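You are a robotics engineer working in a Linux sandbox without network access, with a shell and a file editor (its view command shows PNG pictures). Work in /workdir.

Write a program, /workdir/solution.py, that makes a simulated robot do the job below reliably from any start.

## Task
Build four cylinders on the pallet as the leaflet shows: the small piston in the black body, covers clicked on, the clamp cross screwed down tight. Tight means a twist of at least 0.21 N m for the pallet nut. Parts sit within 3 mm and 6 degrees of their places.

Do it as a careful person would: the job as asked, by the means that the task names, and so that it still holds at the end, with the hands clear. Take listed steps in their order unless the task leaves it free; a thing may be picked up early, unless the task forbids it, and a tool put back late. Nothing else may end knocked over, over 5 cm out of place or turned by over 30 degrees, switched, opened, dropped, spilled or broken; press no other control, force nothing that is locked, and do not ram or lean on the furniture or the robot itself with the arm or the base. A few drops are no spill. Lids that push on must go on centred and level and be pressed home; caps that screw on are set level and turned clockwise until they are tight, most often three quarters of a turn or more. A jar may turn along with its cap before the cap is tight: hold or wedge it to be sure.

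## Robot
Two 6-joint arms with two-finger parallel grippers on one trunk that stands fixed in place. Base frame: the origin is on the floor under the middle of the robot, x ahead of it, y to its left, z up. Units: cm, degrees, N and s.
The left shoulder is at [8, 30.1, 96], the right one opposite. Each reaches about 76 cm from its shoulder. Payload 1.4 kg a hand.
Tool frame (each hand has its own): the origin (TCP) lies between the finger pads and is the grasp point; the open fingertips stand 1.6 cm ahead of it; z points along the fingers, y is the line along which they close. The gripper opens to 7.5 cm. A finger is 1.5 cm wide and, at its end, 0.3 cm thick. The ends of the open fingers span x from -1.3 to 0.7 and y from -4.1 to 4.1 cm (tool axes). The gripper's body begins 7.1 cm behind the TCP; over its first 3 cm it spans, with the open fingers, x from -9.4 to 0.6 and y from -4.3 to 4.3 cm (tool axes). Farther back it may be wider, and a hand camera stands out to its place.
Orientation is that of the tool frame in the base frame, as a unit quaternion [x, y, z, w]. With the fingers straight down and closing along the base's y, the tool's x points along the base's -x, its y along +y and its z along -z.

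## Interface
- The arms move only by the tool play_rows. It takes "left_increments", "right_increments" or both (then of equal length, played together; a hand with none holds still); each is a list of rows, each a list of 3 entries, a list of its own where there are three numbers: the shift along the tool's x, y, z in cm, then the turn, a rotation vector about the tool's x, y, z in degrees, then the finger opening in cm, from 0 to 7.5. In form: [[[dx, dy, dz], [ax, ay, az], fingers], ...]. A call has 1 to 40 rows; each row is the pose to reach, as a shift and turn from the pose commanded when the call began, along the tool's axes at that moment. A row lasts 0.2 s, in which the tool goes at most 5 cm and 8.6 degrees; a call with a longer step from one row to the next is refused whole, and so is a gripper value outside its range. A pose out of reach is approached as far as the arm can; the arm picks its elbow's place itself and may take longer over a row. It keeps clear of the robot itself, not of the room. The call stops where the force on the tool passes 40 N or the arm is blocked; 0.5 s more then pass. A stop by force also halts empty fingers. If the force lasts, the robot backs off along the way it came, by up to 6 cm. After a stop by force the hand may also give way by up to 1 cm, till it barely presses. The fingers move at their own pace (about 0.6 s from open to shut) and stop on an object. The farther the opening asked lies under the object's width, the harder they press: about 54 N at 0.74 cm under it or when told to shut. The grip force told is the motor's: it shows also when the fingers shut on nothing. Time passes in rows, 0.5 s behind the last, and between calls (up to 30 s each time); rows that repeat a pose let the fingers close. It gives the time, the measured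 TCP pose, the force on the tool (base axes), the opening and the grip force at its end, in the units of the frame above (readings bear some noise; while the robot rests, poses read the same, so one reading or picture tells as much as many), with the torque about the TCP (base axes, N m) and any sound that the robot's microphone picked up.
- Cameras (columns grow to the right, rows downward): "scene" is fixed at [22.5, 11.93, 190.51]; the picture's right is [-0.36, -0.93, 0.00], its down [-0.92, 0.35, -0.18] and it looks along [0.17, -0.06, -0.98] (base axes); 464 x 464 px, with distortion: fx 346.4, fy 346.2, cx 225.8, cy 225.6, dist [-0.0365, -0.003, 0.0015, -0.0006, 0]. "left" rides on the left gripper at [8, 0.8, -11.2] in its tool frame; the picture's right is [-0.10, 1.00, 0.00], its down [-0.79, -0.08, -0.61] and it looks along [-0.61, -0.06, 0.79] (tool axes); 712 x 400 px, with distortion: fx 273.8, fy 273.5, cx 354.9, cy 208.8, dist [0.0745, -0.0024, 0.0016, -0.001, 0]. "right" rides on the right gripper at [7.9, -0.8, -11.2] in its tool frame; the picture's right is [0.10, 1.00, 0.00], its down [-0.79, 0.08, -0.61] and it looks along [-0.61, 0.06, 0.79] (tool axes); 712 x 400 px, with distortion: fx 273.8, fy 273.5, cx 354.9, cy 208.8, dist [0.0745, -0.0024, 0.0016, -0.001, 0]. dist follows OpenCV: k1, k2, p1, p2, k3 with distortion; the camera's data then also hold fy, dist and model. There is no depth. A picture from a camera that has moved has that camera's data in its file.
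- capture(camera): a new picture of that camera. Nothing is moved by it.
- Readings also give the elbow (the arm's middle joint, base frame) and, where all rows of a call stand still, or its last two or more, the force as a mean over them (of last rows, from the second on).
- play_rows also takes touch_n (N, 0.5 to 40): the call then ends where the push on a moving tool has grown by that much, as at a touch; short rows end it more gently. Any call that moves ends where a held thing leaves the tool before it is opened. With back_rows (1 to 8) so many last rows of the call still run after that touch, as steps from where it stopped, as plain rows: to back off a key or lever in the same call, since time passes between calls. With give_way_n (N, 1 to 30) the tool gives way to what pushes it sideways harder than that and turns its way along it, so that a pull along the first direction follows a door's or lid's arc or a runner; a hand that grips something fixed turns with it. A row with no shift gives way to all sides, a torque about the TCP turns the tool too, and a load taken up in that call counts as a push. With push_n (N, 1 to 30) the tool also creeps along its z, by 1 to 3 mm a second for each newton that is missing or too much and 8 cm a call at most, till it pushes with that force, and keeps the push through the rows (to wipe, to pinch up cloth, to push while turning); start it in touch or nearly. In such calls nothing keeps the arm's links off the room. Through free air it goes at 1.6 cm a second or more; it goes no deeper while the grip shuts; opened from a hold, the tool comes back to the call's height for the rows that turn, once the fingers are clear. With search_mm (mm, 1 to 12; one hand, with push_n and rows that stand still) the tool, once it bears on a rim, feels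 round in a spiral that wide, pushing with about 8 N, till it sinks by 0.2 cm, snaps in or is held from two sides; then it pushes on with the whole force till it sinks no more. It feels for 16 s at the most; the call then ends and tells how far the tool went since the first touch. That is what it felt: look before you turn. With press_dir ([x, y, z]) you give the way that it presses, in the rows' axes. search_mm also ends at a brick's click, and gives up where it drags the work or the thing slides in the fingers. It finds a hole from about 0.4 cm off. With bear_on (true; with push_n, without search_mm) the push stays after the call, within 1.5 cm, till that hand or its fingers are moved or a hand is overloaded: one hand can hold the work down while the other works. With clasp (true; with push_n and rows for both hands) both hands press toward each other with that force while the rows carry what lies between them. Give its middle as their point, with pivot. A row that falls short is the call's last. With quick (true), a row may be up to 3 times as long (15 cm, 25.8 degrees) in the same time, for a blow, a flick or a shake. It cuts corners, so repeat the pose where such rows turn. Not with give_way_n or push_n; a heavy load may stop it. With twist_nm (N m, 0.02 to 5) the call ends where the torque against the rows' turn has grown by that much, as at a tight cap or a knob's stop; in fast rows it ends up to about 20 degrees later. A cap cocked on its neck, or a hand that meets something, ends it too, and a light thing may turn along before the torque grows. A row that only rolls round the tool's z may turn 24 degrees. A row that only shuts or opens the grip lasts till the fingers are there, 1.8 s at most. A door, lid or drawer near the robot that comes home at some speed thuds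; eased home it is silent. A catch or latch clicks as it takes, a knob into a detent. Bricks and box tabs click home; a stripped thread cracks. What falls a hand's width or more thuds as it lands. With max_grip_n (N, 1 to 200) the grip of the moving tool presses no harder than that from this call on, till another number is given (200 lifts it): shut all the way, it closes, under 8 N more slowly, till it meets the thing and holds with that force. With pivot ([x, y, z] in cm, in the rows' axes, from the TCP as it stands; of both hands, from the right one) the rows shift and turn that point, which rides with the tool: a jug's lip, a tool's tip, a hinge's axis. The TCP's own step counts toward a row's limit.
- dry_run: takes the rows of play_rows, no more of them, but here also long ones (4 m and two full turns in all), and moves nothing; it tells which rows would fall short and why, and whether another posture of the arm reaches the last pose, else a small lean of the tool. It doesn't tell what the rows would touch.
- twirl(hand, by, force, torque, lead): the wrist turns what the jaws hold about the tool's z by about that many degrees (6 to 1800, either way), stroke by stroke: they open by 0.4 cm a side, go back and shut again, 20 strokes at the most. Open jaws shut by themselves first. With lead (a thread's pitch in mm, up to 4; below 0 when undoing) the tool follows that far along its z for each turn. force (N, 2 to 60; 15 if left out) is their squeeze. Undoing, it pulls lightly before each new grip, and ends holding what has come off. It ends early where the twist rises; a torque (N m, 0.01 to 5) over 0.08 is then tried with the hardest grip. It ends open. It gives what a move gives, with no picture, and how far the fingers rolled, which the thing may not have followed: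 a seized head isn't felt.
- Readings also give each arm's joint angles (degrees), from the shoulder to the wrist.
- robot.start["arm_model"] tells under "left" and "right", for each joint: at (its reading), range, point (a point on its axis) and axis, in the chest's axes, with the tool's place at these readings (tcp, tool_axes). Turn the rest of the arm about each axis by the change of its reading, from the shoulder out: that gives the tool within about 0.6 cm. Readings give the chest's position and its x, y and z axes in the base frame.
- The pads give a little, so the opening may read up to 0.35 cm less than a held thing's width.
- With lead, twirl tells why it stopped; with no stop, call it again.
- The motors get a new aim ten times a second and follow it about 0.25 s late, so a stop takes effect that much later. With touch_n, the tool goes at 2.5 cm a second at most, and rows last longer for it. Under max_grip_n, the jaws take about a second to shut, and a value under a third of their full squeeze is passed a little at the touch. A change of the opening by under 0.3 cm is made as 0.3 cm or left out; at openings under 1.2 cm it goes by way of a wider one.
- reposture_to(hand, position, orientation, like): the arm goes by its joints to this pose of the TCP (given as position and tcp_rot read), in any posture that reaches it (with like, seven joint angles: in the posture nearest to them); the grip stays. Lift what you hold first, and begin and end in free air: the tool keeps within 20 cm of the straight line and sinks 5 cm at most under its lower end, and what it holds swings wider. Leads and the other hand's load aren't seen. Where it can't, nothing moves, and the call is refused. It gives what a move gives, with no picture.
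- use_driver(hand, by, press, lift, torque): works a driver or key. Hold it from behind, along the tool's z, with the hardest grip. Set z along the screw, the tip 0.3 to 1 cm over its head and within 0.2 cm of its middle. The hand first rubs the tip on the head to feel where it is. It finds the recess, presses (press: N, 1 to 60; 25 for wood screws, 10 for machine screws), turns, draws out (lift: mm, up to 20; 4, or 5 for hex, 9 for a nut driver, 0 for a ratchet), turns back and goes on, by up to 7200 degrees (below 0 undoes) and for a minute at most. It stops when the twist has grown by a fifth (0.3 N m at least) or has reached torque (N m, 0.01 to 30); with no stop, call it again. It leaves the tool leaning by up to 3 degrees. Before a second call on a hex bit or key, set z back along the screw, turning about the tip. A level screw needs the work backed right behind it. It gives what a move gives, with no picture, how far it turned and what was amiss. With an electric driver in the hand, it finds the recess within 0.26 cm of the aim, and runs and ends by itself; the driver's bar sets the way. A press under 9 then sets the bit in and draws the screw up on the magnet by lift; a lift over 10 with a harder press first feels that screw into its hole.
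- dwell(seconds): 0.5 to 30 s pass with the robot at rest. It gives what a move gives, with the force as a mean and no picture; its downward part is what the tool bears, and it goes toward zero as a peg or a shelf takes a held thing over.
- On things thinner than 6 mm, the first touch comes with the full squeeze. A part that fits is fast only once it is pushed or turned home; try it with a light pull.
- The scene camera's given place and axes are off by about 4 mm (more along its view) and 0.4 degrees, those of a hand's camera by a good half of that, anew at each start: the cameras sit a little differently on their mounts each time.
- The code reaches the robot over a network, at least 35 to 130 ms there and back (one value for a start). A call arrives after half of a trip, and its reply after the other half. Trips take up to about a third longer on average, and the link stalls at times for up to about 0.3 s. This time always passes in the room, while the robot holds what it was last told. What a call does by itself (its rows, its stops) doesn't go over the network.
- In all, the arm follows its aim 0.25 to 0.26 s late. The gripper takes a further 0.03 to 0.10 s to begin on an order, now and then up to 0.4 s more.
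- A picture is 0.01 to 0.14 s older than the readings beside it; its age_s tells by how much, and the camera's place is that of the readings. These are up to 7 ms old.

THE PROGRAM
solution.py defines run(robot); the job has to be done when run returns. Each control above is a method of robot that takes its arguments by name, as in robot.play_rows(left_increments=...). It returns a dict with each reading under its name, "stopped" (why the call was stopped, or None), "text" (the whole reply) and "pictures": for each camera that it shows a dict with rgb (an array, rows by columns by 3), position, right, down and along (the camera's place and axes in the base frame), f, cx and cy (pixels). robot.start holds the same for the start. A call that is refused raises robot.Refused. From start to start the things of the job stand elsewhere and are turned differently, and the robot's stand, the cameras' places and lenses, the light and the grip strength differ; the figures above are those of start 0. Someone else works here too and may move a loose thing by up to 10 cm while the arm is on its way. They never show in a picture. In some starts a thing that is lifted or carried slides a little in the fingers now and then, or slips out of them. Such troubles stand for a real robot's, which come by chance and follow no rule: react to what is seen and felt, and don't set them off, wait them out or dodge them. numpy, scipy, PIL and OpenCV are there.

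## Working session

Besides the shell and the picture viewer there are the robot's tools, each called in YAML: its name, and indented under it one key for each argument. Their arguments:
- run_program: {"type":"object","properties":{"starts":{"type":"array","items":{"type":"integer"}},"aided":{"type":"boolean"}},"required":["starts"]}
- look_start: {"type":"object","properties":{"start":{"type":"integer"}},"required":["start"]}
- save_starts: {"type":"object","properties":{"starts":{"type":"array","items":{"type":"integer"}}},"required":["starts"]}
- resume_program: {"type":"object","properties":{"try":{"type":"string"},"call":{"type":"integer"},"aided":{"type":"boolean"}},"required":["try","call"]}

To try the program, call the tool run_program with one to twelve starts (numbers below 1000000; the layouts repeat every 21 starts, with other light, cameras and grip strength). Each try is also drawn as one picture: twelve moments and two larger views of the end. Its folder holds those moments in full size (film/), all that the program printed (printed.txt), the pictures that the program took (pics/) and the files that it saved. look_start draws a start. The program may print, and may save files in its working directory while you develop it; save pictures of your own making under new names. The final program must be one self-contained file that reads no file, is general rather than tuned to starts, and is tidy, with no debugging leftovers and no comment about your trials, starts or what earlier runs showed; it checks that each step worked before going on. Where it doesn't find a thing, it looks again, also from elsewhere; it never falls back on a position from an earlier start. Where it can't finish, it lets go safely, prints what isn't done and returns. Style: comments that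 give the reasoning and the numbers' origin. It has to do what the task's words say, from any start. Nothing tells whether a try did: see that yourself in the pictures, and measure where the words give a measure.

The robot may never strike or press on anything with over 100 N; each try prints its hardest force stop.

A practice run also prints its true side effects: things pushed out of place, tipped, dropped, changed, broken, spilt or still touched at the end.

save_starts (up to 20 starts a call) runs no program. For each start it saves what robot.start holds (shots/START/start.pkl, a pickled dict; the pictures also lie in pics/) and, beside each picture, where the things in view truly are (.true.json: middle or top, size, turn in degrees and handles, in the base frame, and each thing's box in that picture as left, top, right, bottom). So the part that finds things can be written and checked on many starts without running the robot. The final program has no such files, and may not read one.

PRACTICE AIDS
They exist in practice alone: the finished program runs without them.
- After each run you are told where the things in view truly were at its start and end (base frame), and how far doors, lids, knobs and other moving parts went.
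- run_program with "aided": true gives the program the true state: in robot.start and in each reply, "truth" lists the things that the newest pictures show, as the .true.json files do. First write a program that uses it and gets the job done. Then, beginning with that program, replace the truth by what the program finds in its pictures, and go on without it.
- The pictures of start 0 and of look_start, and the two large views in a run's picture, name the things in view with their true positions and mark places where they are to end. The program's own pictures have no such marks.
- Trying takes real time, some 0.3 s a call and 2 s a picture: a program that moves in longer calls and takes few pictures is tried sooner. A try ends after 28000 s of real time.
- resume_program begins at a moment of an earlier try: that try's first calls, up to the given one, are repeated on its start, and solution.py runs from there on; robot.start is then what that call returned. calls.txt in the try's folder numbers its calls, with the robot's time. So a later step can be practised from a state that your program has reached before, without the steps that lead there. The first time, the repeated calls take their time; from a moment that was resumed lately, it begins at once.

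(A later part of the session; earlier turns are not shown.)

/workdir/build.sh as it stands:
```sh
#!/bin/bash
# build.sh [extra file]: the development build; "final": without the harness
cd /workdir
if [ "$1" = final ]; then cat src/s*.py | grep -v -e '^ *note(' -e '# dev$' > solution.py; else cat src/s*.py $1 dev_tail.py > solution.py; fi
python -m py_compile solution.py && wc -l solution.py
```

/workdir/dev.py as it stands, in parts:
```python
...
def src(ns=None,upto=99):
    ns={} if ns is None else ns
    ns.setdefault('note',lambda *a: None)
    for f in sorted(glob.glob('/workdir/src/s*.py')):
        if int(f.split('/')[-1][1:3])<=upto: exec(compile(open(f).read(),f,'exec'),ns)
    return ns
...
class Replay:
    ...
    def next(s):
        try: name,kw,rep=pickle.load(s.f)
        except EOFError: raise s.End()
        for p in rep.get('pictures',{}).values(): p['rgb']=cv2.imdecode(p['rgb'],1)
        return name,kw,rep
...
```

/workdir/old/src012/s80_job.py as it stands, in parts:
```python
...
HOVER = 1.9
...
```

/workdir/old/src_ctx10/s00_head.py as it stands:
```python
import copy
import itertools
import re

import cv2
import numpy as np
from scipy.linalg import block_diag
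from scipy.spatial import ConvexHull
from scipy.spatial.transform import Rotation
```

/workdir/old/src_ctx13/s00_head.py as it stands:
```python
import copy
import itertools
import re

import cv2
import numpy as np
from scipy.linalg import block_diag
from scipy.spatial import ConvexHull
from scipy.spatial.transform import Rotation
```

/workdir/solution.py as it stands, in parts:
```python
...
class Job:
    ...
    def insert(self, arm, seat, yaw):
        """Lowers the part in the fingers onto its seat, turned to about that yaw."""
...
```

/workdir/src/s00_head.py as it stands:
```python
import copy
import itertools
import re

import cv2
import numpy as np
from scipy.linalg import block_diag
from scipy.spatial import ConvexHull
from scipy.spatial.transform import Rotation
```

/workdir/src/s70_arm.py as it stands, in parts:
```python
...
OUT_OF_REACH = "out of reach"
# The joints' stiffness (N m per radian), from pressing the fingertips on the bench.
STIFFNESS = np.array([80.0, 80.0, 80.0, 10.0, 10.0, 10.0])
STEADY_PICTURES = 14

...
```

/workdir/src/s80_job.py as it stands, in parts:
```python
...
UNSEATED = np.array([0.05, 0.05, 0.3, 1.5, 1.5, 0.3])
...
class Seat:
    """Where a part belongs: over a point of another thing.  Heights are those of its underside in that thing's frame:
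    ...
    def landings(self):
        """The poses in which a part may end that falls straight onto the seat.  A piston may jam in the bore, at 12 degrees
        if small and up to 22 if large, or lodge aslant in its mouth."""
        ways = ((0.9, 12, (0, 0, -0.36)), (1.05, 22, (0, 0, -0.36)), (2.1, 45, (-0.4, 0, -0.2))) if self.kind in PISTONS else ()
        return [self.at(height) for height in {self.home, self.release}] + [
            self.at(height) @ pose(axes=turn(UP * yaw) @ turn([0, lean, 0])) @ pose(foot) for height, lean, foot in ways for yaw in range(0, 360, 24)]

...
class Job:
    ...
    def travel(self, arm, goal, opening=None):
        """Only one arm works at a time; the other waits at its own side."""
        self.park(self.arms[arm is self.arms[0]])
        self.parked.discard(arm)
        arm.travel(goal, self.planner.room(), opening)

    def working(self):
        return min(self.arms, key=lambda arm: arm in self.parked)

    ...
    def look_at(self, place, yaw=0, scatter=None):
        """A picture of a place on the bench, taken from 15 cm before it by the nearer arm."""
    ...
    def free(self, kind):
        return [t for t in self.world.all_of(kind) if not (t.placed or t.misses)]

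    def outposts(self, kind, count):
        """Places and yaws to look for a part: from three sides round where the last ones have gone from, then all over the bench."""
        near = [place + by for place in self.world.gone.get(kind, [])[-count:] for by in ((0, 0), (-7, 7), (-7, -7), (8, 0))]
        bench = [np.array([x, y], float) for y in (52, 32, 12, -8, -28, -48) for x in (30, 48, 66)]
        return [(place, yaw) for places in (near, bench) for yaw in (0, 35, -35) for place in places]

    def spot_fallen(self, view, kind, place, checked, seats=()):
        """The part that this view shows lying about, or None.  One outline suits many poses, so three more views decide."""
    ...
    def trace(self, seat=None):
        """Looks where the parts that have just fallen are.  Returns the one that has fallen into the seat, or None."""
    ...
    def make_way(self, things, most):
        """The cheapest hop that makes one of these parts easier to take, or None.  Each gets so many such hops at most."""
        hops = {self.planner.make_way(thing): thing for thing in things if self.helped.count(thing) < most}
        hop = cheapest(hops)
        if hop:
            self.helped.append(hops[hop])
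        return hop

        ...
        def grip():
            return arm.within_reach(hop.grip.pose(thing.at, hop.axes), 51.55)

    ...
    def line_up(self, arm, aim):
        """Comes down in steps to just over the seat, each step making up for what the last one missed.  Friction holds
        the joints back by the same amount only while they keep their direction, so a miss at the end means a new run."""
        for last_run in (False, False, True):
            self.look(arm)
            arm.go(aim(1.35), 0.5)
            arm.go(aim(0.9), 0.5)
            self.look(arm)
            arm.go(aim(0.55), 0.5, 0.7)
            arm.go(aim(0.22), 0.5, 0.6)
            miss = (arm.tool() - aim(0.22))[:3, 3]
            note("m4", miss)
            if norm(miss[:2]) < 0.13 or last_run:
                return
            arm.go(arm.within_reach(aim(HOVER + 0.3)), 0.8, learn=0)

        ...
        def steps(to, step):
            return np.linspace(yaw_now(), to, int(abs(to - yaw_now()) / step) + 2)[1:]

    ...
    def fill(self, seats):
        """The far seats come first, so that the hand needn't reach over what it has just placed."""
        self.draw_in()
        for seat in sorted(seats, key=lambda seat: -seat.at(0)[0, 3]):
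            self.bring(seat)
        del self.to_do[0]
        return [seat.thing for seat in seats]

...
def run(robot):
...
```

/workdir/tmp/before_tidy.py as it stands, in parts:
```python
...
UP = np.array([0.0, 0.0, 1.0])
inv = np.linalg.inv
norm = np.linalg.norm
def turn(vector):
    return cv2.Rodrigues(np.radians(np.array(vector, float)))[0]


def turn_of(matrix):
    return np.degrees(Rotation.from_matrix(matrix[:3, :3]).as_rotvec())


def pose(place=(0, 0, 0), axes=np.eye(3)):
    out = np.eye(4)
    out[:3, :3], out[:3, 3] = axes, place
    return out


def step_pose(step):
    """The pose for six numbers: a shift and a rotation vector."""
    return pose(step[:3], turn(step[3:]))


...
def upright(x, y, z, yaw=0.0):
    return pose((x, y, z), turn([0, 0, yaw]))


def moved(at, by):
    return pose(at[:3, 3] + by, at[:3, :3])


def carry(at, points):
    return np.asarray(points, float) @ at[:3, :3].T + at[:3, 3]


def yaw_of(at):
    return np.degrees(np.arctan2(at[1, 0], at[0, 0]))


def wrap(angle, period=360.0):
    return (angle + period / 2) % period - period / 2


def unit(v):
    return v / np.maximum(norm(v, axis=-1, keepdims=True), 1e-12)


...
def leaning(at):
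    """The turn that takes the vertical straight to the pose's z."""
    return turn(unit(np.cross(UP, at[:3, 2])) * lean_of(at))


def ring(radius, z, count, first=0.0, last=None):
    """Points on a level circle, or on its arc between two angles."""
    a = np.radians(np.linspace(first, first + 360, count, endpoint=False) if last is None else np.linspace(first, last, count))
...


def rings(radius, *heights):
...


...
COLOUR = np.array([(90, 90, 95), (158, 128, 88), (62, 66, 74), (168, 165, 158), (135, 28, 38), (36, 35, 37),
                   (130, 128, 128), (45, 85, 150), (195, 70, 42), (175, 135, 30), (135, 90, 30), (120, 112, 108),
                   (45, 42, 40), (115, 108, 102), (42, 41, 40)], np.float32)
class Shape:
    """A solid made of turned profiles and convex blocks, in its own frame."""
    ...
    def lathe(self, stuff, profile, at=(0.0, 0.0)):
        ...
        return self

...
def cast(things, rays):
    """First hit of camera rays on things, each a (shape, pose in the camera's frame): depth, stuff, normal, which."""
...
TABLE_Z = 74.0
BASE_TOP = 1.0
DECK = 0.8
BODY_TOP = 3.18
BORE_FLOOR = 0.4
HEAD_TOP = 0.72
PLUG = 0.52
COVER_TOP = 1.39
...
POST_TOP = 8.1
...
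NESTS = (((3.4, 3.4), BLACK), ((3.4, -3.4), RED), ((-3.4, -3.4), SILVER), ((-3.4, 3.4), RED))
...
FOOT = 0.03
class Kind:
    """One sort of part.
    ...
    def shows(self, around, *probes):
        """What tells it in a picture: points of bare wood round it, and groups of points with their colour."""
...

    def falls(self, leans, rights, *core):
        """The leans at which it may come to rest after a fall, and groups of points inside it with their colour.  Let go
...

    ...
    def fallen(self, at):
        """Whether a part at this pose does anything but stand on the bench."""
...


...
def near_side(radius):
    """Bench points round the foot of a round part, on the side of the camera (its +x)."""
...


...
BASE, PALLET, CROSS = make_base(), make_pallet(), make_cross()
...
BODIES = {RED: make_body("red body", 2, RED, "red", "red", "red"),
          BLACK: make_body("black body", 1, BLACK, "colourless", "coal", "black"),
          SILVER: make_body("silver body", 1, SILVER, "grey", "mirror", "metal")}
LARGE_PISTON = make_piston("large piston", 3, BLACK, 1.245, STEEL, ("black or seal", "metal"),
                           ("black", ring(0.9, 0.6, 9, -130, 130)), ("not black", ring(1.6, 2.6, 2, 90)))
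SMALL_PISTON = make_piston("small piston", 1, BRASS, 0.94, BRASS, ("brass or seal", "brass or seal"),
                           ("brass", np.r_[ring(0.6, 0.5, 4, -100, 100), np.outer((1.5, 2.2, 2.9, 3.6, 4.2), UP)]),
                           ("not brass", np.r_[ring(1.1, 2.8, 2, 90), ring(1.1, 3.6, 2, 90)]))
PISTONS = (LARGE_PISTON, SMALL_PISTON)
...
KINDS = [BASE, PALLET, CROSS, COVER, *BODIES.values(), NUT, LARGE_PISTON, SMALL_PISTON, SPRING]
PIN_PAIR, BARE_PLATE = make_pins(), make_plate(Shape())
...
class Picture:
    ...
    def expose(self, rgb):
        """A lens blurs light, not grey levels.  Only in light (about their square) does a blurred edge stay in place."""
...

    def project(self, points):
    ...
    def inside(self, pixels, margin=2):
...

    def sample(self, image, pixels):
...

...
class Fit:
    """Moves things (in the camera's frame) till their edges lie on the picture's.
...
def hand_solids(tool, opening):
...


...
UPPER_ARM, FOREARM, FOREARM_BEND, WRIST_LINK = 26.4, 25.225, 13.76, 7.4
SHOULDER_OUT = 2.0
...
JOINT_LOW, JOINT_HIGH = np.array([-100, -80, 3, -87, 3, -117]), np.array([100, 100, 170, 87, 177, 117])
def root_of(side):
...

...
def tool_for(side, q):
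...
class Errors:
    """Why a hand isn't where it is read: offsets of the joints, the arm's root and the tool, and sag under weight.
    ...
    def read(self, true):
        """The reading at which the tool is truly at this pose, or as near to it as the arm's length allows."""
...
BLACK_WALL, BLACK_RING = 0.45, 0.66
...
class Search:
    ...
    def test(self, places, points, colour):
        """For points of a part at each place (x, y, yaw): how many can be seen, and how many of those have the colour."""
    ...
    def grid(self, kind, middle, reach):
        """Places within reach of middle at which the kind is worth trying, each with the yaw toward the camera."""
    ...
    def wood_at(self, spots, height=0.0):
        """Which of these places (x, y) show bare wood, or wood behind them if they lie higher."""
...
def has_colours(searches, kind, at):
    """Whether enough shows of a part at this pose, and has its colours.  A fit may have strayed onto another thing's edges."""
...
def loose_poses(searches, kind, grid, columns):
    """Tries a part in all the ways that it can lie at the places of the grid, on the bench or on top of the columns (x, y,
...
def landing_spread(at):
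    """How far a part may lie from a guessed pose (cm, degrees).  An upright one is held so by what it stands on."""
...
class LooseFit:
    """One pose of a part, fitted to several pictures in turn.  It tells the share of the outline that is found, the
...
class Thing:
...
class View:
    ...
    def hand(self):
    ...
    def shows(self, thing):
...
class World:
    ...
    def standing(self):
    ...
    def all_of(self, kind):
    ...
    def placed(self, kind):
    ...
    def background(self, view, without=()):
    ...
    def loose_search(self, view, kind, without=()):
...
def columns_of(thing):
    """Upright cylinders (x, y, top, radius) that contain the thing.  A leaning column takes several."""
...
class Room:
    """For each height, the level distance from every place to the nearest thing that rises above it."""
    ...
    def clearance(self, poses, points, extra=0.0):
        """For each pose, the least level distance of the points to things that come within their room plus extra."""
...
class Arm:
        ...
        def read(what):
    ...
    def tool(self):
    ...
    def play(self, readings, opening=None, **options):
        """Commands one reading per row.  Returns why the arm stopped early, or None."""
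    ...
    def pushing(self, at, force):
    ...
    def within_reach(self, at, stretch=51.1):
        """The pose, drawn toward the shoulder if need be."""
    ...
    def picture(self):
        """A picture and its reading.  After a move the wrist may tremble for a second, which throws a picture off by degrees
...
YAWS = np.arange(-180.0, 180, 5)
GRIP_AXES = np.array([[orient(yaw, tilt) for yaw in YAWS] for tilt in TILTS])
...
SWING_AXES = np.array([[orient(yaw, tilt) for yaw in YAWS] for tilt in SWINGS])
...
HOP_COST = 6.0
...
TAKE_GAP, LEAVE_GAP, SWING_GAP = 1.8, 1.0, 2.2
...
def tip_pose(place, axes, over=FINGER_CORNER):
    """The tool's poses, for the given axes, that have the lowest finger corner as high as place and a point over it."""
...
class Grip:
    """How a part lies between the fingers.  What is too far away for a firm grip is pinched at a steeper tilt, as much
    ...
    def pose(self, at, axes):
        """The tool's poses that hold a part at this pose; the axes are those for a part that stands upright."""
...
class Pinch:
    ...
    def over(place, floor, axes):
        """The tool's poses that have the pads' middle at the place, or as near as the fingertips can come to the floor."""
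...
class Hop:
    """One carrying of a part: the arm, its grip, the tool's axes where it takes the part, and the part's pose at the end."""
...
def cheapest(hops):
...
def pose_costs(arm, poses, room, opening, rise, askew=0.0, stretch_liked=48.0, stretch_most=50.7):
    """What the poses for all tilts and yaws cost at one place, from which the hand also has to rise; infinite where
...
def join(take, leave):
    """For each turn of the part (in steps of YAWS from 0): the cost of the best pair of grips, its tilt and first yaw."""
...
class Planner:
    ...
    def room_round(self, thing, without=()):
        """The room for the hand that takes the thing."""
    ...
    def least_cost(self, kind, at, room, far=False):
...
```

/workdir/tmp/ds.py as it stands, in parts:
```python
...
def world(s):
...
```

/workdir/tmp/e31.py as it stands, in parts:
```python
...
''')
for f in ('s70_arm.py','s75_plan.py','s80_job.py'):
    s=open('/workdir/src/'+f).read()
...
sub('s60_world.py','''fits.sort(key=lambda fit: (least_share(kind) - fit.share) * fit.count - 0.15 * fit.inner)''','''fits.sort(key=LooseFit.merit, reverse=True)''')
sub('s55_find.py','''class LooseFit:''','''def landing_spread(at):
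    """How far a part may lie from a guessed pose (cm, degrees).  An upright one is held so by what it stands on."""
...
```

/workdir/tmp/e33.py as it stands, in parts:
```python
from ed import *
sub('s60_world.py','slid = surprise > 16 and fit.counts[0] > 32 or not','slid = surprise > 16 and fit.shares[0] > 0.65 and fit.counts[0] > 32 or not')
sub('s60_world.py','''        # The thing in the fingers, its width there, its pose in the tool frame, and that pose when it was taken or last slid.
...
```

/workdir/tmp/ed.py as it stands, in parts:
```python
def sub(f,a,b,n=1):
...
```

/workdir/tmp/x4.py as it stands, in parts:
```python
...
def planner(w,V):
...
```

```bash
cd /workdir && cat > tmp/e36.txt <<'EOF'
@s10:68
    a = np.linspace(first, first + 360, count, endpoint=False) if last is None else np.linspace(first, last, count)
    a = np.radians(a)
@s30:26
    grip: its width, and the usual and the greatest height of the lowest finger corner over its underside.
@s30:52
        self.core = [(colour, np.array(at, float), 0.6) for colour, at in core]
        self.core.append(("new", np.concatenate([at for _, at in core]), 0.3))
@s30:70
    return [(x * half_x, y * half_y, z) for x in (-1, -0.5, 0, 0.5, 1) for y in (-1, -0.4, 0.4, 1)
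            if 1 in (abs(x), abs(y))]
@s30:121-122
    kind.shows(near_side(2.7), (top, np.r_[ring(1.7, BODY_TOP, 10), ring(0.8, BODY_TOP, 3)]),
               (wall, ring(1.7, 0.8, 7, -70, 70)), ("not " + (top if stuff == SILVER else wall), beside))
@s30:131
    core = zip(colours, (rings(radius - 0.1, 0.1, 0.6), rings(0.35, 1.5, 2.5, 3.5, 4.4)))
    return kind.falls((0, 25, 60, 80, 98, 115), 15, *core)
@s30:163
SPRING = Kind("spring", 4, Shape().lathe(COIL, [(0, FOOT), (0.8, FOOT), (0.8, 1.48), (0, 1.48)]),
              [(0, 0, 0.8, 1.6)], (1.6, 0.35, 0.6))
@s30:168-169
COVER = Kind("cover", 4, Shape().lathe(BLUE, [(0.535, FOOT), (1.53, FOOT), (1.53, PLUG), (1.975, PLUG),
                                              (1.975, COVER_TOP), (0.535, COVER_TOP), (0.535, FOOT)]),
@s30:174-175
NUT = Kind("nut", 1, Shape().lathe(YELLOW, [(0.43, FOOT), (0.98, FOOT), (0.98, 0.35), (0.745, 0.35), (0.745, 1.45),
                                            (1.57, 1.45), (1.57, 2.6), (0.43, 2.6), (0.43, FOOT)]),
           [(0, 0, 1.6, 2.6)], (3.2, 1.0, 1.6))
@s40:78
    shift = (steps[1] - steps[0]) / 2 * (after - before) / np.maximum(2 * at - before - after, 1e-6)
    return steps[1:-1] + shift * peak, at * peak
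@s40:155
        light = sum(self.picture.sample(self.picture.light, line + k * along[:, None]) for k in (-1.2, 0, 1.2))
        light = light.clip(1) / 3
@s40:200
                self.poses = [motion @ at @ step_pose(self.state[6 + 6 * i:12 + 6 * i])
                              for i, (_, at) in enumerate(things)]
@s45:7-8
FINGER_OUTLINE = np.array([(0.75, 2.13, -4.88), (0.75, 1.29, -2.88), (0.75, 0.68, -1.42), (0.75, 0.22, 1.14),
                           (0.77, 0.0, 1.34), (-0.3, -0.06, 1.25), (-1.82, -0.04, -0.38), (-3.33, 0.07, -2.08),
                           (-4.78, 0.16, -3.68)])
@s45:37-38
    pieces = [(a + share * (b - a), np.tile(unit(b - a), (8, 1)))
              for a, b in zip(FINGER_OUTLINE[:-1], FINGER_OUTLINE[1:]) if norm(b - a) > 0.5]
@s45:55
        information = slopes.T @ (slopes * weight[:, None]) + prior
        state += np.linalg.solve(information, slopes.T @ (weight * place[j]) - prior @ state)
@s50:22-24
    links = (pose(root_of(side), turn([0, 0, -side * q[0]])),
             pose((SHOULDER_OUT, 0, 0), turn([0, q[1], 0])),
             pose((0, 0, UPPER_ARM), turn([0, q[2] - FOREARM_BEND, 0])),
             pose((0, 0, FOREARM), turn([0, q[3] + FOREARM_BEND, 0])),
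             pose((0, 0, WRIST_LINK), turn([-side * (q[4] - 90), 0, 0])),
             pose((0, 0, 0), turn([0, 0, -side * q[5]])))
@s50:55
    if stretch < 51.59 and (JOINT_LOW <= q).all() and (q <= JOINT_HIGH).all():
        return at
    return tool_for(side, q.clip(JOINT_LOW, JOINT_HIGH))
@s50:64
    # Their standard deviations, in degrees and cm.  Together they make the 2 to 6 degrees and the few millimetres
    # by which the tool is said to be off.
    SPREAD = np.r_[[1.5, 1.5, 1.5, 3.5, 3.5, 3.5],  # the joints' offsets
                   [0.6] * 3, [0.6] * 3,  # the root's shift and turn
                   [0.25] * 3, [0.4] * 3,  # the tool's shift and turn
                   [0.6] * 3,  # the sag of the shoulder, the elbow and the wrist
                   [0.07] * 3, [0.12] * 3]  # the shift and turn that are left over
@s55:58-59
        x, y, z = points.T
        spots = np.stack([places[:, :1] + c * x - s * y, places[:, 1:2] + s * x + c * y, TABLE_Z + z + 0 * c], -1)
@s55:73
        near = away < min(50 if kind.radius < 2.1 else 60, 3.1 * (self.eye[2, 3] - TABLE_Z))
        near &= np.hypot(x - middle[0], y - middle[1]) < reach
@s55:113
    own = np.concatenate([ring(0.7, z, 7, facing + side - 40, facing + side + 40)
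                          for z in np.linspace(0.25, 1.3, 12) for side in (0, 180)])
@s55:118-119
    changes = [picture.sample(picture.rgb, pixels + way / 2) - picture.sample(picture.rgb, pixels - way / 2)
               for way in (along[..., ::-1] * [1, -1], along)]
    return np.array([seen @ abs(change).sum((1, 2)) for change in changes]) + 1
@s55:139
        new = cv2.resize(np.uint8(new & (stuff != FINGER)).reshape(self.known.shape), (picture.width, picture.height),
                         interpolation=cv2.INTER_NEAREST)
@s55:145
            brass = self.maps["brass or seal"] & (new > 0)
            self.picture.expose(np.where(brass[..., None], 0.7 * COLOUR[BRASS], picture.raw * picture.gain))
@s55:159
        spots = carry(at, points) - UP * TABLE_Z
        seen, right = np.sum([search.test(np.zeros((1, 3)), spots, colour) for search in searches], (0, 2))
@s55:173
        near = norm(grid[:, None, :2] - under[:, :2], axis=-1) < under[:, 3] + 0.5 * kind.radius
        borne = grid[near.any(1) | (floor == 0)]
@s55:180
            rest = moved(rest, lift)
            places = borne[sum(search.test(borne, lift[None], "near new")[1] for search in searches) > 0]
@s60:43
        load = [(eye.load.kind.shape, inv(eye.mount) @ eye.hold)] if eye.load else []
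        return hand_solids(inv(eye.mount), eye.opening) + load
@s60:171
            shown = view.picture.inside(view.picture.project(corners), 0) & (corners[:, 2] > 3)
            if norm(middle) < 55 and shown.any():
@s60:193-194
        shifts = [np.sqrt(np.trace(doubt[:3, :3]) + np.trace(doubt[6 + 6 * i:9 + 6 * i, 6 + 6 * i:9 + 6 * i]))
                  / norm(at[:3, 3]) for i, (_, at) in enumerate(solids)]
@s60:197
        search = int(min(pixels, 40)) if pixels > 8 else 0
        fit = Fit(view.picture, solids, doubt, self.background(view, things), view.hand(), reaches, search)
@s60:217-218
            other = Fit(view.picture, [(eye.load.kind.close_up, first)], block_diag(1e-6 * np.eye(6), loose),
                        self.background(view), hand_solids(inv(eye.mount), eye.opening), reaches)
@s60:271-273
        wall = np.concatenate([ring(radius, z, 7, facing - 55, facing + 55) for z in heights])
        points = carry(inv(camera) @ at, wall)
        pixels = view.picture.project(points)
        depth = cast(self.background(view) + view.hand(), points / points[:, 2:])[0]
        seen = view.picture.inside(pixels) & (depth > points[:, 2] - 0.3)
@s60:285
            thing.shades += [(shade - BLACK_RING) * (1 if stuff == SILVER else -1)
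                             for spot, stuff in NESTS if stuff != RED
@s60:294
        fits = [Fit(view.picture, [(PIN_PAIR, at @ upright(0, 0, 0, yaw))], doubt, room, view.hand(), (2, 2))
                for yaw in (0, 180)]
@s60:307
        pull, spread = slopes[:6, own], Errors.SPREAD ** 2
        change[own] += spread * (pull.T @ np.linalg.solve(pull * spread @ pull.T, left_over))
@s60:326
        spread = np.r_[[0.01] * 6, 0.5, 0.5, 0.05 + 1.5 * loose, [0.2 + 4 * loose] * 2, 5.0 if kind.period else 0.01]
        doubt = np.diag(spread ** 2)
@s60:341
            spots = carry(thing.at, ring(0.6 * radius, 0, 6))[:, :2]
            if all(search.wood_at(spots, height).all() for height in (0, top)):
@s60:346
                shunned = any(norm(at[:2, 3] - place) < 3 for place in self.shunned(kind))
                if shunned or score < (0.85 if kind is SPRING else 0.6):
@s60:350
                apart = all(norm((t.at - at)[:2, 3]) > max(t.kind.columns[0, 2], kind.columns[0, 2]) + 0.7
                            for t in self.standing() if not t.misses)
@s60:355
                    self.things = [t for t in self.things
                                   if not (t.misses and norm(t.at[:2, 3] - at[:2, 3]) < kind.width / 2 + 1)]
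@s60:379
        likely = loose_poses(searches, kind, grid, columns)[:60 + 15 * len(searches)]
        fits = [LooseFit(searches, kind, at) for at in likely]
@s60:383
        best = next((fit for fit in fits if any(norm((fit.at - at)[:3, 3]) < 0.4 for at in seats)
                     or has_colours(searches, kind, fit.at)), None)
@s65:8-9
# The camera's lens is at x = 8 and z = -11.2.  Behind it lies its housing, of which these are the measured corners.
HOUSING = np.array([(x, y, z) for x, z in ((10.1, -12.6), (9.4, -11.6), (8.6, -10.6), (7.1, -11.8))
                    for y in (-2.2, -0.7, 0.7, 2.2)])
@s65:20
            points += [(x, side * (opening / 2 + y), z, 0.02 + 0.1 * (1.4 - z))
                       for side in (1, -1) for y in (inner, outer + 0.1)]
@s65:30
    columns = kind.columns[::1 + len(kind.columns) // 40]
    points = np.concatenate([ring(r, z, 8) + [x, y, 0] for x, y, r, top in columns for z in (0, top)])
@s65:66
        cells = np.rint((spots[..., :2] - self.CORNER) / self.CELL).astype(int)
        i, j = np.moveaxis(cells.clip(0, np.array(self.SIZE) - 1), -1, 0)
@s70:129
        slopes = [(tool_for(self.side, q + 0.1 * e) - tool_for(self.side, q))[:3, 3] / 100 / np.radians(0.1)
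                  for e in np.eye(6)]
@s70:146
        forces = [turn(UP * 360 / 7 * k)[:, 0] * size - UP * min(3, 1 + k) for k, size in enumerate(sizes)]
        return self.play([self.pushing(at, force) for force in forces])
@s70:181
        lowest = max(max(min(at[2, 3], 88.0), at[2, 3] + TABLE_Z + 5.6 - carry(at, points[:, :3])[:, 2].min())
                     for at in (start, goal))
@s70:186
            true = [self.errors.true(at) @ inv(at) for at in (across[0], across[-1])]
@s70:194-196
        length = 3.6 if self.eye.load else 4.5
        pace = np.cumsum([0] + [max(norm((b - a)[:3, 3]) / length, norm(turn_of(inv(a) @ b)) / 7.8)
                                for a, b in zip(across[:-1], across[1:])])
        total = pace[-1]
        marks = np.r_[0.4, np.linspace(0.4, total - 0.4, int(total + 0.2) + 1)[1:], total] if total > 1 else [total]
@s75:67
        floor = max(self.kind.lowest(at), TABLE_Z, place[2] - self.depth - 0.15)
        return self.over(place, floor, np.stack([x, y, np.cross(x, y)], -1))
@s75:74
        self.cost, self.thing, self.arm, self.grip = cost, thing, arm, grip
        self.axes, self.goal, self.last = axes, goal, last
@s75:107
    if not kind.period:
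        return np.zeros(len(YAWS))
    return np.where(abs(wrap(YAWS + 180 - needed, kind.period)) <= 2.5, 0, np.inf)
@s75:123
        others = [columns_of(t) for t in self.world.standing() if t is not thing and t not in without]
        return Room(np.concatenate([own] + others))
@s75:129
        pallet = Thing(PALLET, moved(base.at, UP * BASE_TOP), None)
        return Room(np.r_[columns_of(base), columns_of(pallet), np.c_[stacks, [2.0] * 4]])
@s75:135
        return {arm: pose_costs(arm, poses, room, kind.width + gap, rise, askew, stretch_most=grip.stretch)
                for arm in self.arms}
@s75:157
            fits = room.clearance(poses, points) > (1.0 if kind.period else 2.2)
            fits &= bare[cells[..., 0], cells[..., 1]].all(1)
@s75:169-170
            end = upright(*goal[:3, 3], yaw_of(leaning(thing.at).T @ thing.at[:3, :3]) + YAWS[k] + 180)
            hops.append(Hop((cost + rest)[k], thing, arm, grip, GRIP_AXES[tilt[k], yaw[k]], end, last))
@s75:201
        takes = self.costs(thing.kind, thing.at, self.room_round(thing))
        return self.hop(thing, takes, leaves, np.where(YAWS == -180, 0, np.inf), goal, True)
@s75:209
        spots = [(at, fits + self.least_cost(kind, at, final))
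                 for at, fits in self.spots(thing, room, root + unit(out) * min(norm(out), 54), 4.0, 16)
@s75:214
                hop = cheapest(self.hop(thing, takes, self.costs(kind, at, room, far=far), rest, at, far=far)
                               for at, rest in spots)
@s75:251
        met = np.any([(np.hypot(x, y) < r + 0.1) & (-0.2 < z) & (z < top + 0.2) for _, _, r, top in kind.columns],
                     (0, -1))
@s75:271
                    goal = moved(goal, UP * (TABLE_Z - low))
                    hops.append(Hop(cost.min(), thing, arm, grip, SWING_AXES[tilt, yaw], goal, False))
@s75:277-278
        poses, room = tip_pose(place, GRIP_AXES), self.room(axis=place)
        costs = np.array([pose_costs(arm, poses, room, opening, HOVER) + (arm is not liked) for arm in self.arms])
@s75:293-295
        poses, room, options = Grip(NUT).pose(pose(place), GRIP_AXES), self.room(axis=place), []
        for arm in self.arms:
            costs = pose_costs(arm, poses, room, NUT.width + SWING_GAP, 3.0, 0, 46.5)
@s80:25-29
        """The poses in which a part may end that falls straight onto the seat."""
        poses = [self.at(height) for height in {self.home, self.release}]
        # A piston's head may jam in the bore, at 12 degrees if small and up to 22 if large, or lodge aslant in its
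        # mouth.  Each way has the height about which it leans, the lean, and the place of its foot from there.
        ways = ((0.9, 12, (0, 0, -0.36)), (1.05, 22, (0, 0, -0.36)), (2.1, 45, (-0.4, 0, -0.2)))
        for height, lean, foot in ways if self.kind in PISTONS else ():
            poses += [self.at(height) @ pose(axes=turn(UP * yaw) @ turn([0, lean, 0])) @ pose(foot)
                      for yaw in range(0, 360, 24)]
        return poses
@s80:55-56
        self.to_do = ["the pallet on the pins", "the bodies in their rings", "the pistons", "the springs",
                      "the covers clicked on", "the clamp cross", "the nut screwed tight"]
@s80:115
        kinds = [kind for kind in KINDS
                 if sum(not t.misses for t in self.world.all_of(kind)) < kind.count and kind not in self.world.dropped]
@s80:127
        sight = np.degrees(np.arctan2(norm(out) - distance + 8, 25))
        tilt = np.clip(sight - 30 + np.clip(distance - 42, 0, 20), -15, 30)
@s80:146
        near = [place + by for place in self.world.gone.get(kind, [])[-count:]
                for by in ((0, 0), (-7, 7), (-7, -7), (8, 0))]
@s80:160
            look = self.look_at if kind.period else self.peer
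            searches = [world.loose_search(look(spot, yaw), kind) for yaw in (40, 0, -40)]
@s80:181
            found = (self.spot_fallen(self.look_at(place, yaw), kind, place, checked, seats)
                     for place, yaw in self.outposts(kind, 1))
@s80:248
        above = max(4.5, kind.height - hop.grip.height + 1.5)
        self.travel(arm, arm.within_reach(moved(grip(), UP * above)), hop.grip.opening)
@s80:280
            askew = wrap(yaw_of(at) - yaw, kind.period) if kind.period else 0
            return upright(*at[:3, 3] + offset, yaw + askew) @ inv(eye.hold)
@s80:372
            scatter = {thing: UNSEATED}
            view = self.look_at(thing.at[:2, 3], yaw, scatter) if yaw else self.look(self.working(), scatter)
@s80:379
            home = at is not None and seat.fits(at) and at[2, 3] >= seat.at(seat.home)[2, 3] - 0.25
            if thing.kind in PISTONS and not home:
@s80:389
        fits = [LooseFit(searches, piston.kind, at, landing_spread(at)) for at in seat.landings()]
        best = max(fits, key=LooseFit.merit)
@s80:445
        nut, hold = arm.tool() @ arm.eye.hold, arm.eye.hold
        arcs = [nut @ upright(0, 0, -0.15, -by) @ inv(hold) for by in np.arange(7.5, 61, 7.5)]
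@s80:624-625
                needed = [t for kind in KINDS[2:] if self.world.placed(kind) < kind.count for t in self.free(kind)]
                hop = self.make_way([t for t in needed if not t.kind.fallen(t.at)
                                     and self.planner.least_cost(t.kind, t.at, room) > HOP_COST], 2)
@s80:642-649
        """The leaflet's steps, in its order."""
        middle, rod_top = (0, 0), BORE_FLOOR + LARGE_PISTON.height
        # The heights of entry are those of the pins' tips, the rings' rims and the chamfer in the bore.
        [pallet] = self.fill([Seat(PALLET, self.world.all_of(BASE)[0], middle, BASE_TOP, 2.51)])
        bodies = self.fill([Seat(BODIES[stuff], pallet, spot, DECK, 1.56) for spot, stuff in NESTS])
        self.fill([Seat(SMALL_PISTON if body.kind is BODIES[BLACK] else LARGE_PISTON, body, middle, BORE_FLOOR, 2.8,
                        slack=0.8) for body in bodies])
        # The fingers can't follow a spring into the body, so it drops down the rod from the rim.
        self.fill([Seat(SPRING, body, middle, BORE_FLOOR + HEAD_TOP, rod_top, BODY_TOP) for body in bodies])
        # A cover is let go with its plug 0.15 cm in the body, and pressed home from above.
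        self.fill([Seat(COVER, body, middle, BODY_TOP - PLUG, rod_top, BODY_TOP - 0.15) for body in bodies])
        # The cross lies on the covers.  The nut comes to rest on its thread at 7.8 cm, and bears on the hub at 7.12.
        self.fill([Seat(CROSS, pallet, middle, 4.9, POST_TOP)])
        self.fill([Seat(NUT, pallet, middle, 7.12, POST_TOP, 7.8, 0.2)])
EOF
cat > tmp/byline.py <<'EOF'
import re,sys,glob,collections
ed=collections.defaultdict(list)
for m in re.finditer(r'^@(s\d\d):(\d+)(?:-(\d+))?\n(.*?)(?=^@s\d\d|\Z)',open(sys.argv[1]).read(),re.S|re.M):
    ed[m[1]].append((int(m[2]),int(m[3] or m[2]),m[4]))
for k,es in ed.items():
    f=glob.glob('/workdir/src/%s_*.py'%k)[0]; L=open(f).read().splitlines(True)
    for a,b,t in sorted(es,reverse=True):
        if len(sys.argv)>2:
            if a!=b: print(k,a,b,'|',L[a-1].strip()[:60],'...',L[b-1].strip()[:60])
        L[a-1:b]=[t]
    if len(sys.argv)==2: open(f,'w').write(''.join(L))
EOF
python tmp/byline.py tmp/e36.txt check; sed -n 640,651p src/s80_job.py | cut -c1-80
```

```text
s30 174 175 | NUT = Kind("nut", 1, Shape().lathe(YELLOW, [(0.43, FOOT), (0 ... (1.57, 2.6), (0.43, 2.6), (0.43, FOOT)]), [(0, 0, 1.6, 2.6)]
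s30 168 169 | COVER = Kind("cover", 4, Shape().lathe(BLUE, [(0.535, FOOT), ... (0.535, COVER_TOP), (0.535, FOOT)]),
s30 121 122 | kind.shows(near_side(2.7), (top, np.r_[ring(1.7, BODY_TOP, 1 ... ("not " + (top if stuff == SILVER else wall), beside))
s45 37 38 | pieces = [(a + share * (b - a), np.tile(unit(b - a), (8, 1)) ... if norm(b - a) > 0.5]
s45 7 8 | FINGER_OUTLINE = np.array([(0.75, 2.13, -4.88), (0.75, 1.29, ... (-0.3, -0.06, 1.25), (-1.82, -0.04, -0.38), (-3.33, 0.07, -2
s50 22 24 | links = (pose(root_of(side), turn([0, 0, -side * q[0]])), po ... pose((0, 0, WRIST_LINK), turn([-side * (q[4] - 90), 0, 0])),
s55 118 119 | return np.array([seen @ abs(picture.sample(picture.rgb, pixe ... for way in (along[..., ::-1] * [1, -1], along)]) + 1
s55 58 59 | spots = np.stack([places[:, :1] + c * points[:, 0] - s * poi ... TABLE_Z + points[:, 2] + 0 * c], -1)
s60 271 273 | points = carry(inv(camera) @ at, np.concatenate([ring(radius ... seen = view.picture.inside(pixels) & (cast(self.background(v
s60 217 218 | other = Fit(view.picture, [(eye.load.kind.close_up, first)], ... hand_solids(inv(eye.mount), eye.opening), reaches)
s60 193 194 | shifts = [np.sqrt(np.trace(doubt[:3, :3]) + np.trace(doubt[6 ... for i, (_, at) in enumerate(solids)]
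s65 8 9 | # The camera's housing lies behind its lens, which is at x = ... HOUSING = np.array([(x, y, z) for x, z in ((10.1, -12.6), (9
s70 194 196 | pace = np.cumsum([0] + [max(norm((b - a)[:3, 3]) / (3.6 if s ... marks = np.r_[0.4, np.linspace(0.4, pace[-1] - 0.4, int(pace
s75 293 295 | options = [] ... costs = pose_costs(arm, Grip(NUT).pose(pose(place), GRIP_AXE
s75 277 278 | poses = tip_pose(place, GRIP_AXES) ... costs = np.array([pose_costs(arm, poses, self.room(axis=plac
s75 169 170 | hops.append(Hop((cost + rest)[k], thing, arm, grip, GRIP_AXE ... upright(*goal[:3, 3], yaw_of(leaning(thing.at).T @ thing.at[
s80 642 649 | middle, rod_top = (0, 0), BORE_FLOOR + LARGE_PISTON.height ... self.fill([Seat(NUT, pallet, middle, 7.12, POST_TOP, 7.8, 0.
s80 624 625 | hop = self.make_way([t for kind in KINDS[2:] if self.world.p ... if not kind.fallen(t.at) and self.planner.least_cost(kind, t
s80 55 56 | self.to_do = ["the pallet on the pins", "the bodies in their ... "the clamp cross", "the nut screwed tight"]
s80 25 29 | """The poses in which a part may end that falls straight ont ... self.at(height) @ pose(axes=turn(UP * yaw) @ turn([0, lean, 

    def build(self):
        middle, rod_top = (0, 0), BORE_FLOOR + LARGE_PISTON.height
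        [pallet] = self.fill([Seat(PALLET, self.world.all_of(BASE)[0], middle, B
        bodies = self.fill([Seat(BODIES[stuff], pallet, spot, DECK, 1.56) for sp
        self.fill([Seat(SMALL_PISTON if body.kind is BODIES[BLACK] else LARGE_PI
        self.fill([Seat(SPRING, body, middle, BORE_FLOOR + HEAD_TOP, rod_top, BO
        self.fill([Seat(COVER, body, middle, BODY_TOP - PLUG, rod_top, BODY_TOP 
        self.fill([Seat(CROSS, pallet, middle, 4.9, POST_TOP)])
        self.fill([Seat(NUT, pallet, middle, 7.12, POST_TOP, 7.8, 0.2)])

    def retire(self):
```

```bash
cd /workdir && python tmp/byline.py tmp/e36.txt && cat > tmp/reflow.py <<'EOF'
# reflows comment blocks and one-paragraph docstrings that pass 120 columns
import re,glob,textwrap
W=120
def fill(text,first,rest,tail=''):
    text=re.sub(r'(?<=[.?])\n',r'  ',text).replace('\n',' ')
    lines=textwrap.wrap(text+tail,W,initial_indent=first,subsequent_indent=rest,break_long_words=False,break_on_hyphens=False)
    if len(lines)>1 and len(lines[-1].strip())<22:
        # avoid a lone last word: break at the last sentence's start if that fits
        k=text.rfind('.  ')
        if k>0:
            a=textwrap.wrap(text[:k+1],W,initial_indent=first,subsequent_indent=rest); b=textwrap.wrap(text[k+3:]+tail,W,initial_indent=rest,subsequent_indent=rest)
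            if len(a)+len(b)<=len(lines): lines=a+b
    return '\n'.join(lines)
for f in sorted(glob.glob('/workdir/src/s*.py')):
    s=open(f).read()
    def doc(m):
        if max(map(len,m[0].split('\n')))<=W: return m[0]
        if '\n\n' in m[2]: print('by hand',f,m[2][:50]); return m[0]
        return fill(re.sub(r'\n +','\n',m[2]),m[1]+'"""',m[1],'"""')
    s=re.sub(r'^( +)"""(.*?)"""$',doc,s,flags=re.S|re.M)
    def com(m):
        if max(map(len,m[0].split('\n')))<=W: return m[0]
        return fill(re.sub(r'^ *# ','',m[0],flags=re.M),m[1]+'# ',m[1]+'# ')
    s=re.sub(r'^( *)# (?!---).*(?:\n\1# .*)*',com,s,flags=re.M)
    open(f,'w').write(s)
EOF
python tmp/reflow.py; cat > tmp/head.txt <<'EOF'
"""Builds four pneumatic cylinders on a pallet, in the leaflet's order.

The pallet goes on the base plate's pins, each body in the ring of its colour, the pistons head down in the bodies (the
small one in the black body), then the springs, the covers, the clamp cross and the nut.

The parts fit with half a millimetre of play, while the hands are read some degrees off.  So all is steered by the hand
cameras.  Solid models of the parts are fitted to the edges in every picture, and one Kalman filter keeps the parts'
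poses and both arms' errors.  A picture is taken before each grip, with each part in the fingers, and after each part
has been let go; a part that has been moved, has slid or has fallen is looked for and taken anew.

Units are cm, degrees and N, in the robot's base frame.
"""

EOF
cat tmp/head.txt src/s00_head.py > tmp/x && mv tmp/x src/s00_head.py; ./build.sh final; python tmp/lint.py; awk 'length>120{print NR": "$0}' solution.py; python - <<'EOF'
import re
s=open('/workdir/solution.py').read()
for m in re.finditer(r'^( +)"""(.*?)"""$',s,re.S|re.M):
    L=m[0].split('\n')
    if len(L)>1 and 3<len(L[-1].strip())<24: print(m[0])
L=s.split('\n')
for i,l in enumerate(L):
    if l.strip().startswith('#') and len(l.strip())<20: print(L[i-1]); print(l)
EOF
```

```text
2763 solution.py
undefined set()
unused {'run'}
        """For points of a part at each place (x, y, yaw): how many can be seen, and how many of those have the
        colour."""
        """The camera's place is reckoned from the tool's reading, since it is by that reading that the hand is
        steered."""
        """Adds the standing parts of these kinds that the view shows and that aren't known yet, and drops those that
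        are gone."""
        """The command that makes the soft joints push with this force (N, base axes) while the tool is held at a
        reading."""
        """The tool's poses that have the pads' middle at the place, or as near as the fingertips can come to the
        floor."""
    """One carrying of a part: the arm, its grip, the tool's axes where it takes the part, and the part's pose at the
    end."""
    """For each turn of the part (in steps of YAWS from 0): the cost of the best pair of grips, its tilt and first
    yaw."""
        """Places and yaws to look for a part: from three sides round where the last ones have gone from, then all over
        the bench."""
        """Comes down in steps to just over the seat, each step making up for what the last one missed.
        Friction holds the joints back by the same amount only while they keep their direction, so a miss at the end
        means a new run."""
            # Lying brass is as bright as the wood in one place and as dark as its shadow in the next, so it is painted
            # flat.
```

```bash
cd /workdir && cat > tmp/e37.py <<'EOF'
from ed import *
sub('s00_head.py','with half a millimetre of play, while','with under a millimetre of play, and')
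sub('s55_find.py','''how many can be seen, and how many of those have the
        colour."""''','''how many can be seen, and how many have the colour."""''')
sub('s60_world.py','''since it is by that reading that the hand is
        steered."""''','''since the hand is steered by that reading."""''')
sub('s60_world.py','''"""Adds the standing parts of these kinds that the view shows and that aren't known yet, and drops those that
        are gone."""''','''"""Adds the unknown standing parts of these kinds that the view shows, and forgets those that are gone."""''')
sub('s70_arm.py','''"""The command that makes the soft joints push with this force (N, base axes) while the tool is held at a
        reading."""''','''"""The command that makes the soft joints push with this force (N, base axes) while held at a reading."""''')
sub('s75_plan.py','''or as near as the fingertips can come to the
        floor."""''','''or as near to it as the floor allows."""''')
sub('s75_plan.py','''the tool's axes where it takes the part, and the part's pose at the
    end."""''','''the tool's axes at the start, and the part's pose at the end."""''')
sub('s75_plan.py','''the cost of the best pair of grips, its tilt and first
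    yaw."""''','''the best pair of grips' cost, tilt and first yaw."""''')
sub('s80_job.py','''"""Places and yaws to look for a part: from three sides round where the last ones have gone from, then all over
        the bench."""''','''"""Places and yaws to look for a part from: round where the last ones have gone, then all over the bench."""''')
sub('s80_job.py','''        Friction holds the joints back by the same amount only while they keep their direction, so a miss at the end
        means a new run."""''','''        Friction holds the joints back by the same amount only while they keep their direction,
        so after a miss at the end the part is lifted and comes down anew."""''')
sub('s80_job.py','for last_run in','for last in'); sub('s80_job.py','or last_run:','or last:')
sub('s55_find.py','''# Lying brass is as bright as the wood in one place and as dark as its shadow in the next, so it is painted
            # flat.''','''# Lying brass is as bright as the wood here and as dark as its shadow there, so it is painted flat.''')
sub('s80_job.py','# The cross lies on the covers.  The nut comes to rest on its thread at 7.8 cm, and bears on the hub at 7.12.','# The cross comes down to the covers.  The nut meets its thread at 7.8 cm, and bears on the hub at 7.12.')
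sub('s70_arm.py',"# The joints' stiffness (N m per radian), from pressing the fingertips on the bench.","# The joints' stiffness (N m per radian): the torque that they read over the angle by which they lag.")
sub('s70_arm.py',"STEADY_PICTURES = 14","# So many pictures in a row have to be steady before a single one is trusted.\nSTEADY_PICTURES = 14")
EOF
cd tmp && python e37.py && cd .. && ./build.sh final && python tmp/lint.py; awk 'length>120{print NR": "$0}' solution.py; grep -n -i -E "trial|\btry\b|tries|start [0-9]|starts|\brun\b|runs|earlier|debug|layout|practice|truth|aided" solution.py | grep -v "try:" | cut -c1-150; grep -n "print(" solution.py; grep -n -E "open\(|import " solution.py; cat tmp/replay.py; sed -n '/^class Replay/,$p' dev.py
```

```text
2755 solution.py
undefined set()
unused {'run'}
833:    """Tries each kind of part at all places of the bench top that one picture shows."""
905:    this pose in the camera's frame: how much the grey changes across where they should run, and how much along."""
967:    """Tries a part in all the ways that it can lie at the places of the grid, on the bench or on top of the columns (x,
1370:        tries = []
1374:            tries.append((fit.shares[0], fit.counts[0], camera @ fit.poses[0]))
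1375:        return max(tries, key=lambda found: found[0])
1451:# The point of the pads that a part's axis runs through; for any tilt that axis leaves the pads by their lowest corner.
1637:    def settle(self, at, level, height, tries=4, length=0.6):
1639:        for _ in range(tries):
2747:def run(robot):
2744:                print(f"The {arm.name} hand isn't back at its side, since {trouble}.")
2752:        print("The four cylinders are built and clamped.")
2754:        print(f"Stopped, since {trouble}.  Not done: {', '.join(job.to_do)}.")
14:import copy
15:import itertools
16:import re
18:import cv2
19:import numpy as np
20:from scipy.linalg import block_diag
21:from scipy.spatial import ConvexHull
22:from scipy.spatial.transform import Rotation
import sys,os,runpy; sys.path.insert(0,'/workdir')
from dev import *
G=runpy.run_path('/workdir/solution.py')
try: G['run'](Replay('/workdir/runs/'+sys.argv[1],int(sys.argv[2]) if len(sys.argv)>2 else 10**9))
except Replay.End: print('end')
class Replay:
    replay=True
    class Refused(Exception): pass
    class End(BaseException): pass
    def __init__(s,folder,upto=10**9):
        s.f=open(folder+'/rec.pkl','rb'); s.n=0; s.t=0; s.upto=upto; s.start=s.next()[2]
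    def next(s):
        try: name,kw,rep=pickle.load(s.f)
        except EOFError: raise s.End()
        for p in rep.get('pictures',{}).values(): p['rgb']=cv2.imdecode(p['rgb'],1)
        return name,kw,rep
    def __getattr__(s,name):
        def call(**kw):
            s.n+=1
            if s.n>s.upto: raise s.End()
            n,k,rep=s.next()
            if n!=name: print('replay diverges at',s.n,name,n); raise s.End()
            if 'refused' in rep: raise s.Refused(rep['refused'])
            s.t=rep.get('t',s.t); return rep
        return call
def records(folder):
    r=Replay(folder); out=[('start',{},r.start)]
    try:
        while 1: out.append(r.next())
    except r.End: return out
def looks(folder,ns,cols=2,crop=None,scale=.5,name='/workdir/tmp/a.png'):
    ims=[cv2.imread('%s/look/%04d.jpg'%(folder,n))[:,:,::-1] for n in ns]
    if crop: ims=[i[crop[0]:crop[1],crop[2]:crop[3]] for i in ims]
    montage([cv2.resize(i,None,fx=scale,fy=scale,interpolation=cv2.INTER_AREA if scale<1 else cv2.INTER_CUBIC) for i in ims],cols,name,ns,flip=False)
def scatter(panels,cols,xl,yl,size=220,name='/workdir/tmp/a.png'):
    ims=[]
    for title,X,Y,C in panels:
        im=np.full((size,size,3),255,np.uint8); f=lambda x,y:(int((x-xl[0])/(xl[1]-xl[0])*(size-1)),int((yl[1]-y)/(yl[1]-yl[0])*(size-1)))
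        for y in np.arange(np.ceil(yl[0]*2)/2,yl[1],.5): cv2.line(im,f(xl[0],y),f(xl[1],y),(200,200,200) if y else (0,0,0))
        cv2.line(im,f(0,yl[0]),f(0,yl[1]),(0,0,0)); cv2.rectangle(im,(0,0),(size-1,size-1),(0,0,0))
        for x,y,c in zip(X,Y,C): cv2.circle(im,f(x,y),1,[(220,0,0),(0,150,0),(0,0,255)][c],-1)
        cv2.putText(im,title,(4,14),0,.45,(0,0,0)); ims.append(im)
    montage(ims,cols,name,flip=False)
```

```bash
cd /workdir && cat > tmp/same.py <<'EOF'
import sys,runpy,time; sys.path.insert(0,'/workdir')
from dev import *
cv2.setNumThreads(1)
G=runpy.run_path('/workdir/solution.py')
r=Replay('/workdir/runs/'+sys.argv[1]); nxt=r.next; last={}; worst=[0,0]
def n():
    out=nxt(); last['kw']=out[1]; return out
r.next=n
flat=lambda kw: np.array([x for k in kw if k.endswith('increments') for row in kw[k] for x in (*row[0],*row[1],row[2])])
class W:
    start=r.start; Refused=r.Refused
    def __getattr__(s,name):
        def call(**kw):
            rep=getattr(r,name)(**kw); a,b=flat(kw),flat(last['kw'])
            d=abs(a-b).max(initial=0) if a.shape==b.shape else 99
            if d>worst[0]: worst[:]=d,r.n
            return rep
        return call
t=time.process_time()
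try: G['run'](W())
except Replay.End: print('ended early')
print(sys.argv[1],'calls',r.n,'largest difference',worst,'cpu %.0f'%(time.process_time()-t))
EOF
export OMP_NUM_THREADS=1 OPENBLAS_NUM_THREADS=1; (python tmp/same.py 027_start80; python tmp/same.py 027_start88) & (python tmp/same.py 027_start131; python tmp/same.py 027_start87); wait
```

```text
The four cylinders are built and clamped.
027_start131 calls 773 largest difference [0, 0] cpu 77
The four cylinders are built and clamped.
027_start80 calls 661 largest difference [0, 0] cpu 82
The four cylinders are built and clamped.
027_start87 calls 692 largest difference [0, 0] cpu 75
The four cylinders are built and clamped.
027_start88 calls 778 largest difference [0, 0] cpu 86
```

```bash
cd /workdir && for s in 80 81 82 83 84 85 86 87 88 90 91 131; do echo "$s snaps $(grep -c 'heard:.*snap' runs/027_start$s/log.txt) other: $(grep -o "heard: [a-z ,]*" runs/027_start$s/log.txt | grep -v snap | sort | uniq -c | tr '\n' ' ') twists $(grep '] twist' runs/027_start$s/log.txt | awk '{printf "%.2f ", $NF}')"; done; ls runs/027_start80 | head -20; head -c 600 runs/027_start80/calls.txt; tail -n 12 runs/027_start80/calls.txt | cut -c1-200; cp solution.py runs/sol028.py
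```

```text
80 snaps 4 other:  twists 0.05 0.11 0.17 0.32 0.19 0.32 0.51 
81 snaps 4 other:  twists 0.15 0.16 0.13 0.12 0.48 0.28 
82 snaps 4 other:  twists 0.11 0.25 0.23 0.23 0.34 0.40 
83 snaps 4 other:  twists 0.09 0.11 0.10 0.16 0.22 0.42 0.52 
84 snaps 4 other:  twists 0.07 0.10 0.07 0.14 0.25 0.32 0.42 
85 snaps 4 other:  twists 0.06 0.04 0.14 0.24 0.14 0.23 0.25 0.40 0.38 
86 snaps 4 other:  twists 0.10 0.11 0.08 0.11 0.01 0.20 0.31 0.30 0.28 0.40 0.58 
87 snaps 4 other:  twists 0.13 0.22 0.29 0.34 0.33 0.49 
88 snaps 4 other:  twists 0.03 0.08 0.12 0.13 0.24 0.25 0.30 0.54 
90 snaps 4 other:  twists 0.11 0.18 0.21 0.28 0.45 
91 snaps 4 other:  twists 0.18 0.25 0.34 0.33 0.46 
131 snaps 4 other:  twists 0.07 0.12 0.18 0.23 0.24 0.43 0.34 
calls.txt
film
film.png
log.txt
look
pics
printed.txt
rec.pkl
solution.py
state
1 2.1 s play_rows
2 4.2 s play_rows
3 7.0 s play_rows
4 7.1 s capture
5 7.2 s capture
6 8.9 s play_rows
7 9.2 s capture
8 9.4 s capture
9 10.9 s play_rows
10 11.0 s capture
11 11.1 s capture
12 12.9 s play_rows
13 13.0 s capture
14 13.2 s capture
15 15.2 s play_rows
16 15.3 s capture
17 15.4 s capture
18 17.0 s play_rows
19 17.1 s capture
20 17.3 s capture
21 18.9 s play_rows
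22 21.8 s play_rows
23 21.9 s capture
24 22.0 s capture
25 23.6 s play_rows
26 23.6 s capture
27 23.8 s capture
28 25.2 s play_rows
29 25.3 s capture
30 25.5 s capture
31 27.3 s play_rows
32 27.4 s capture
33 27.5 s captu650 880.2 s play_rows
651 881.0 s play_rows
652 881.8 s play_rows
653 882.6 s play_rows
654 883.4 s play_rows
655 884.2 s play_rows
656 885.2 s play_rows
657 886.7 s play_rows
658 886.8 s capture
659 891.0 s play_rows
660 891.2 s capture
661 894.6 s play_rows
```

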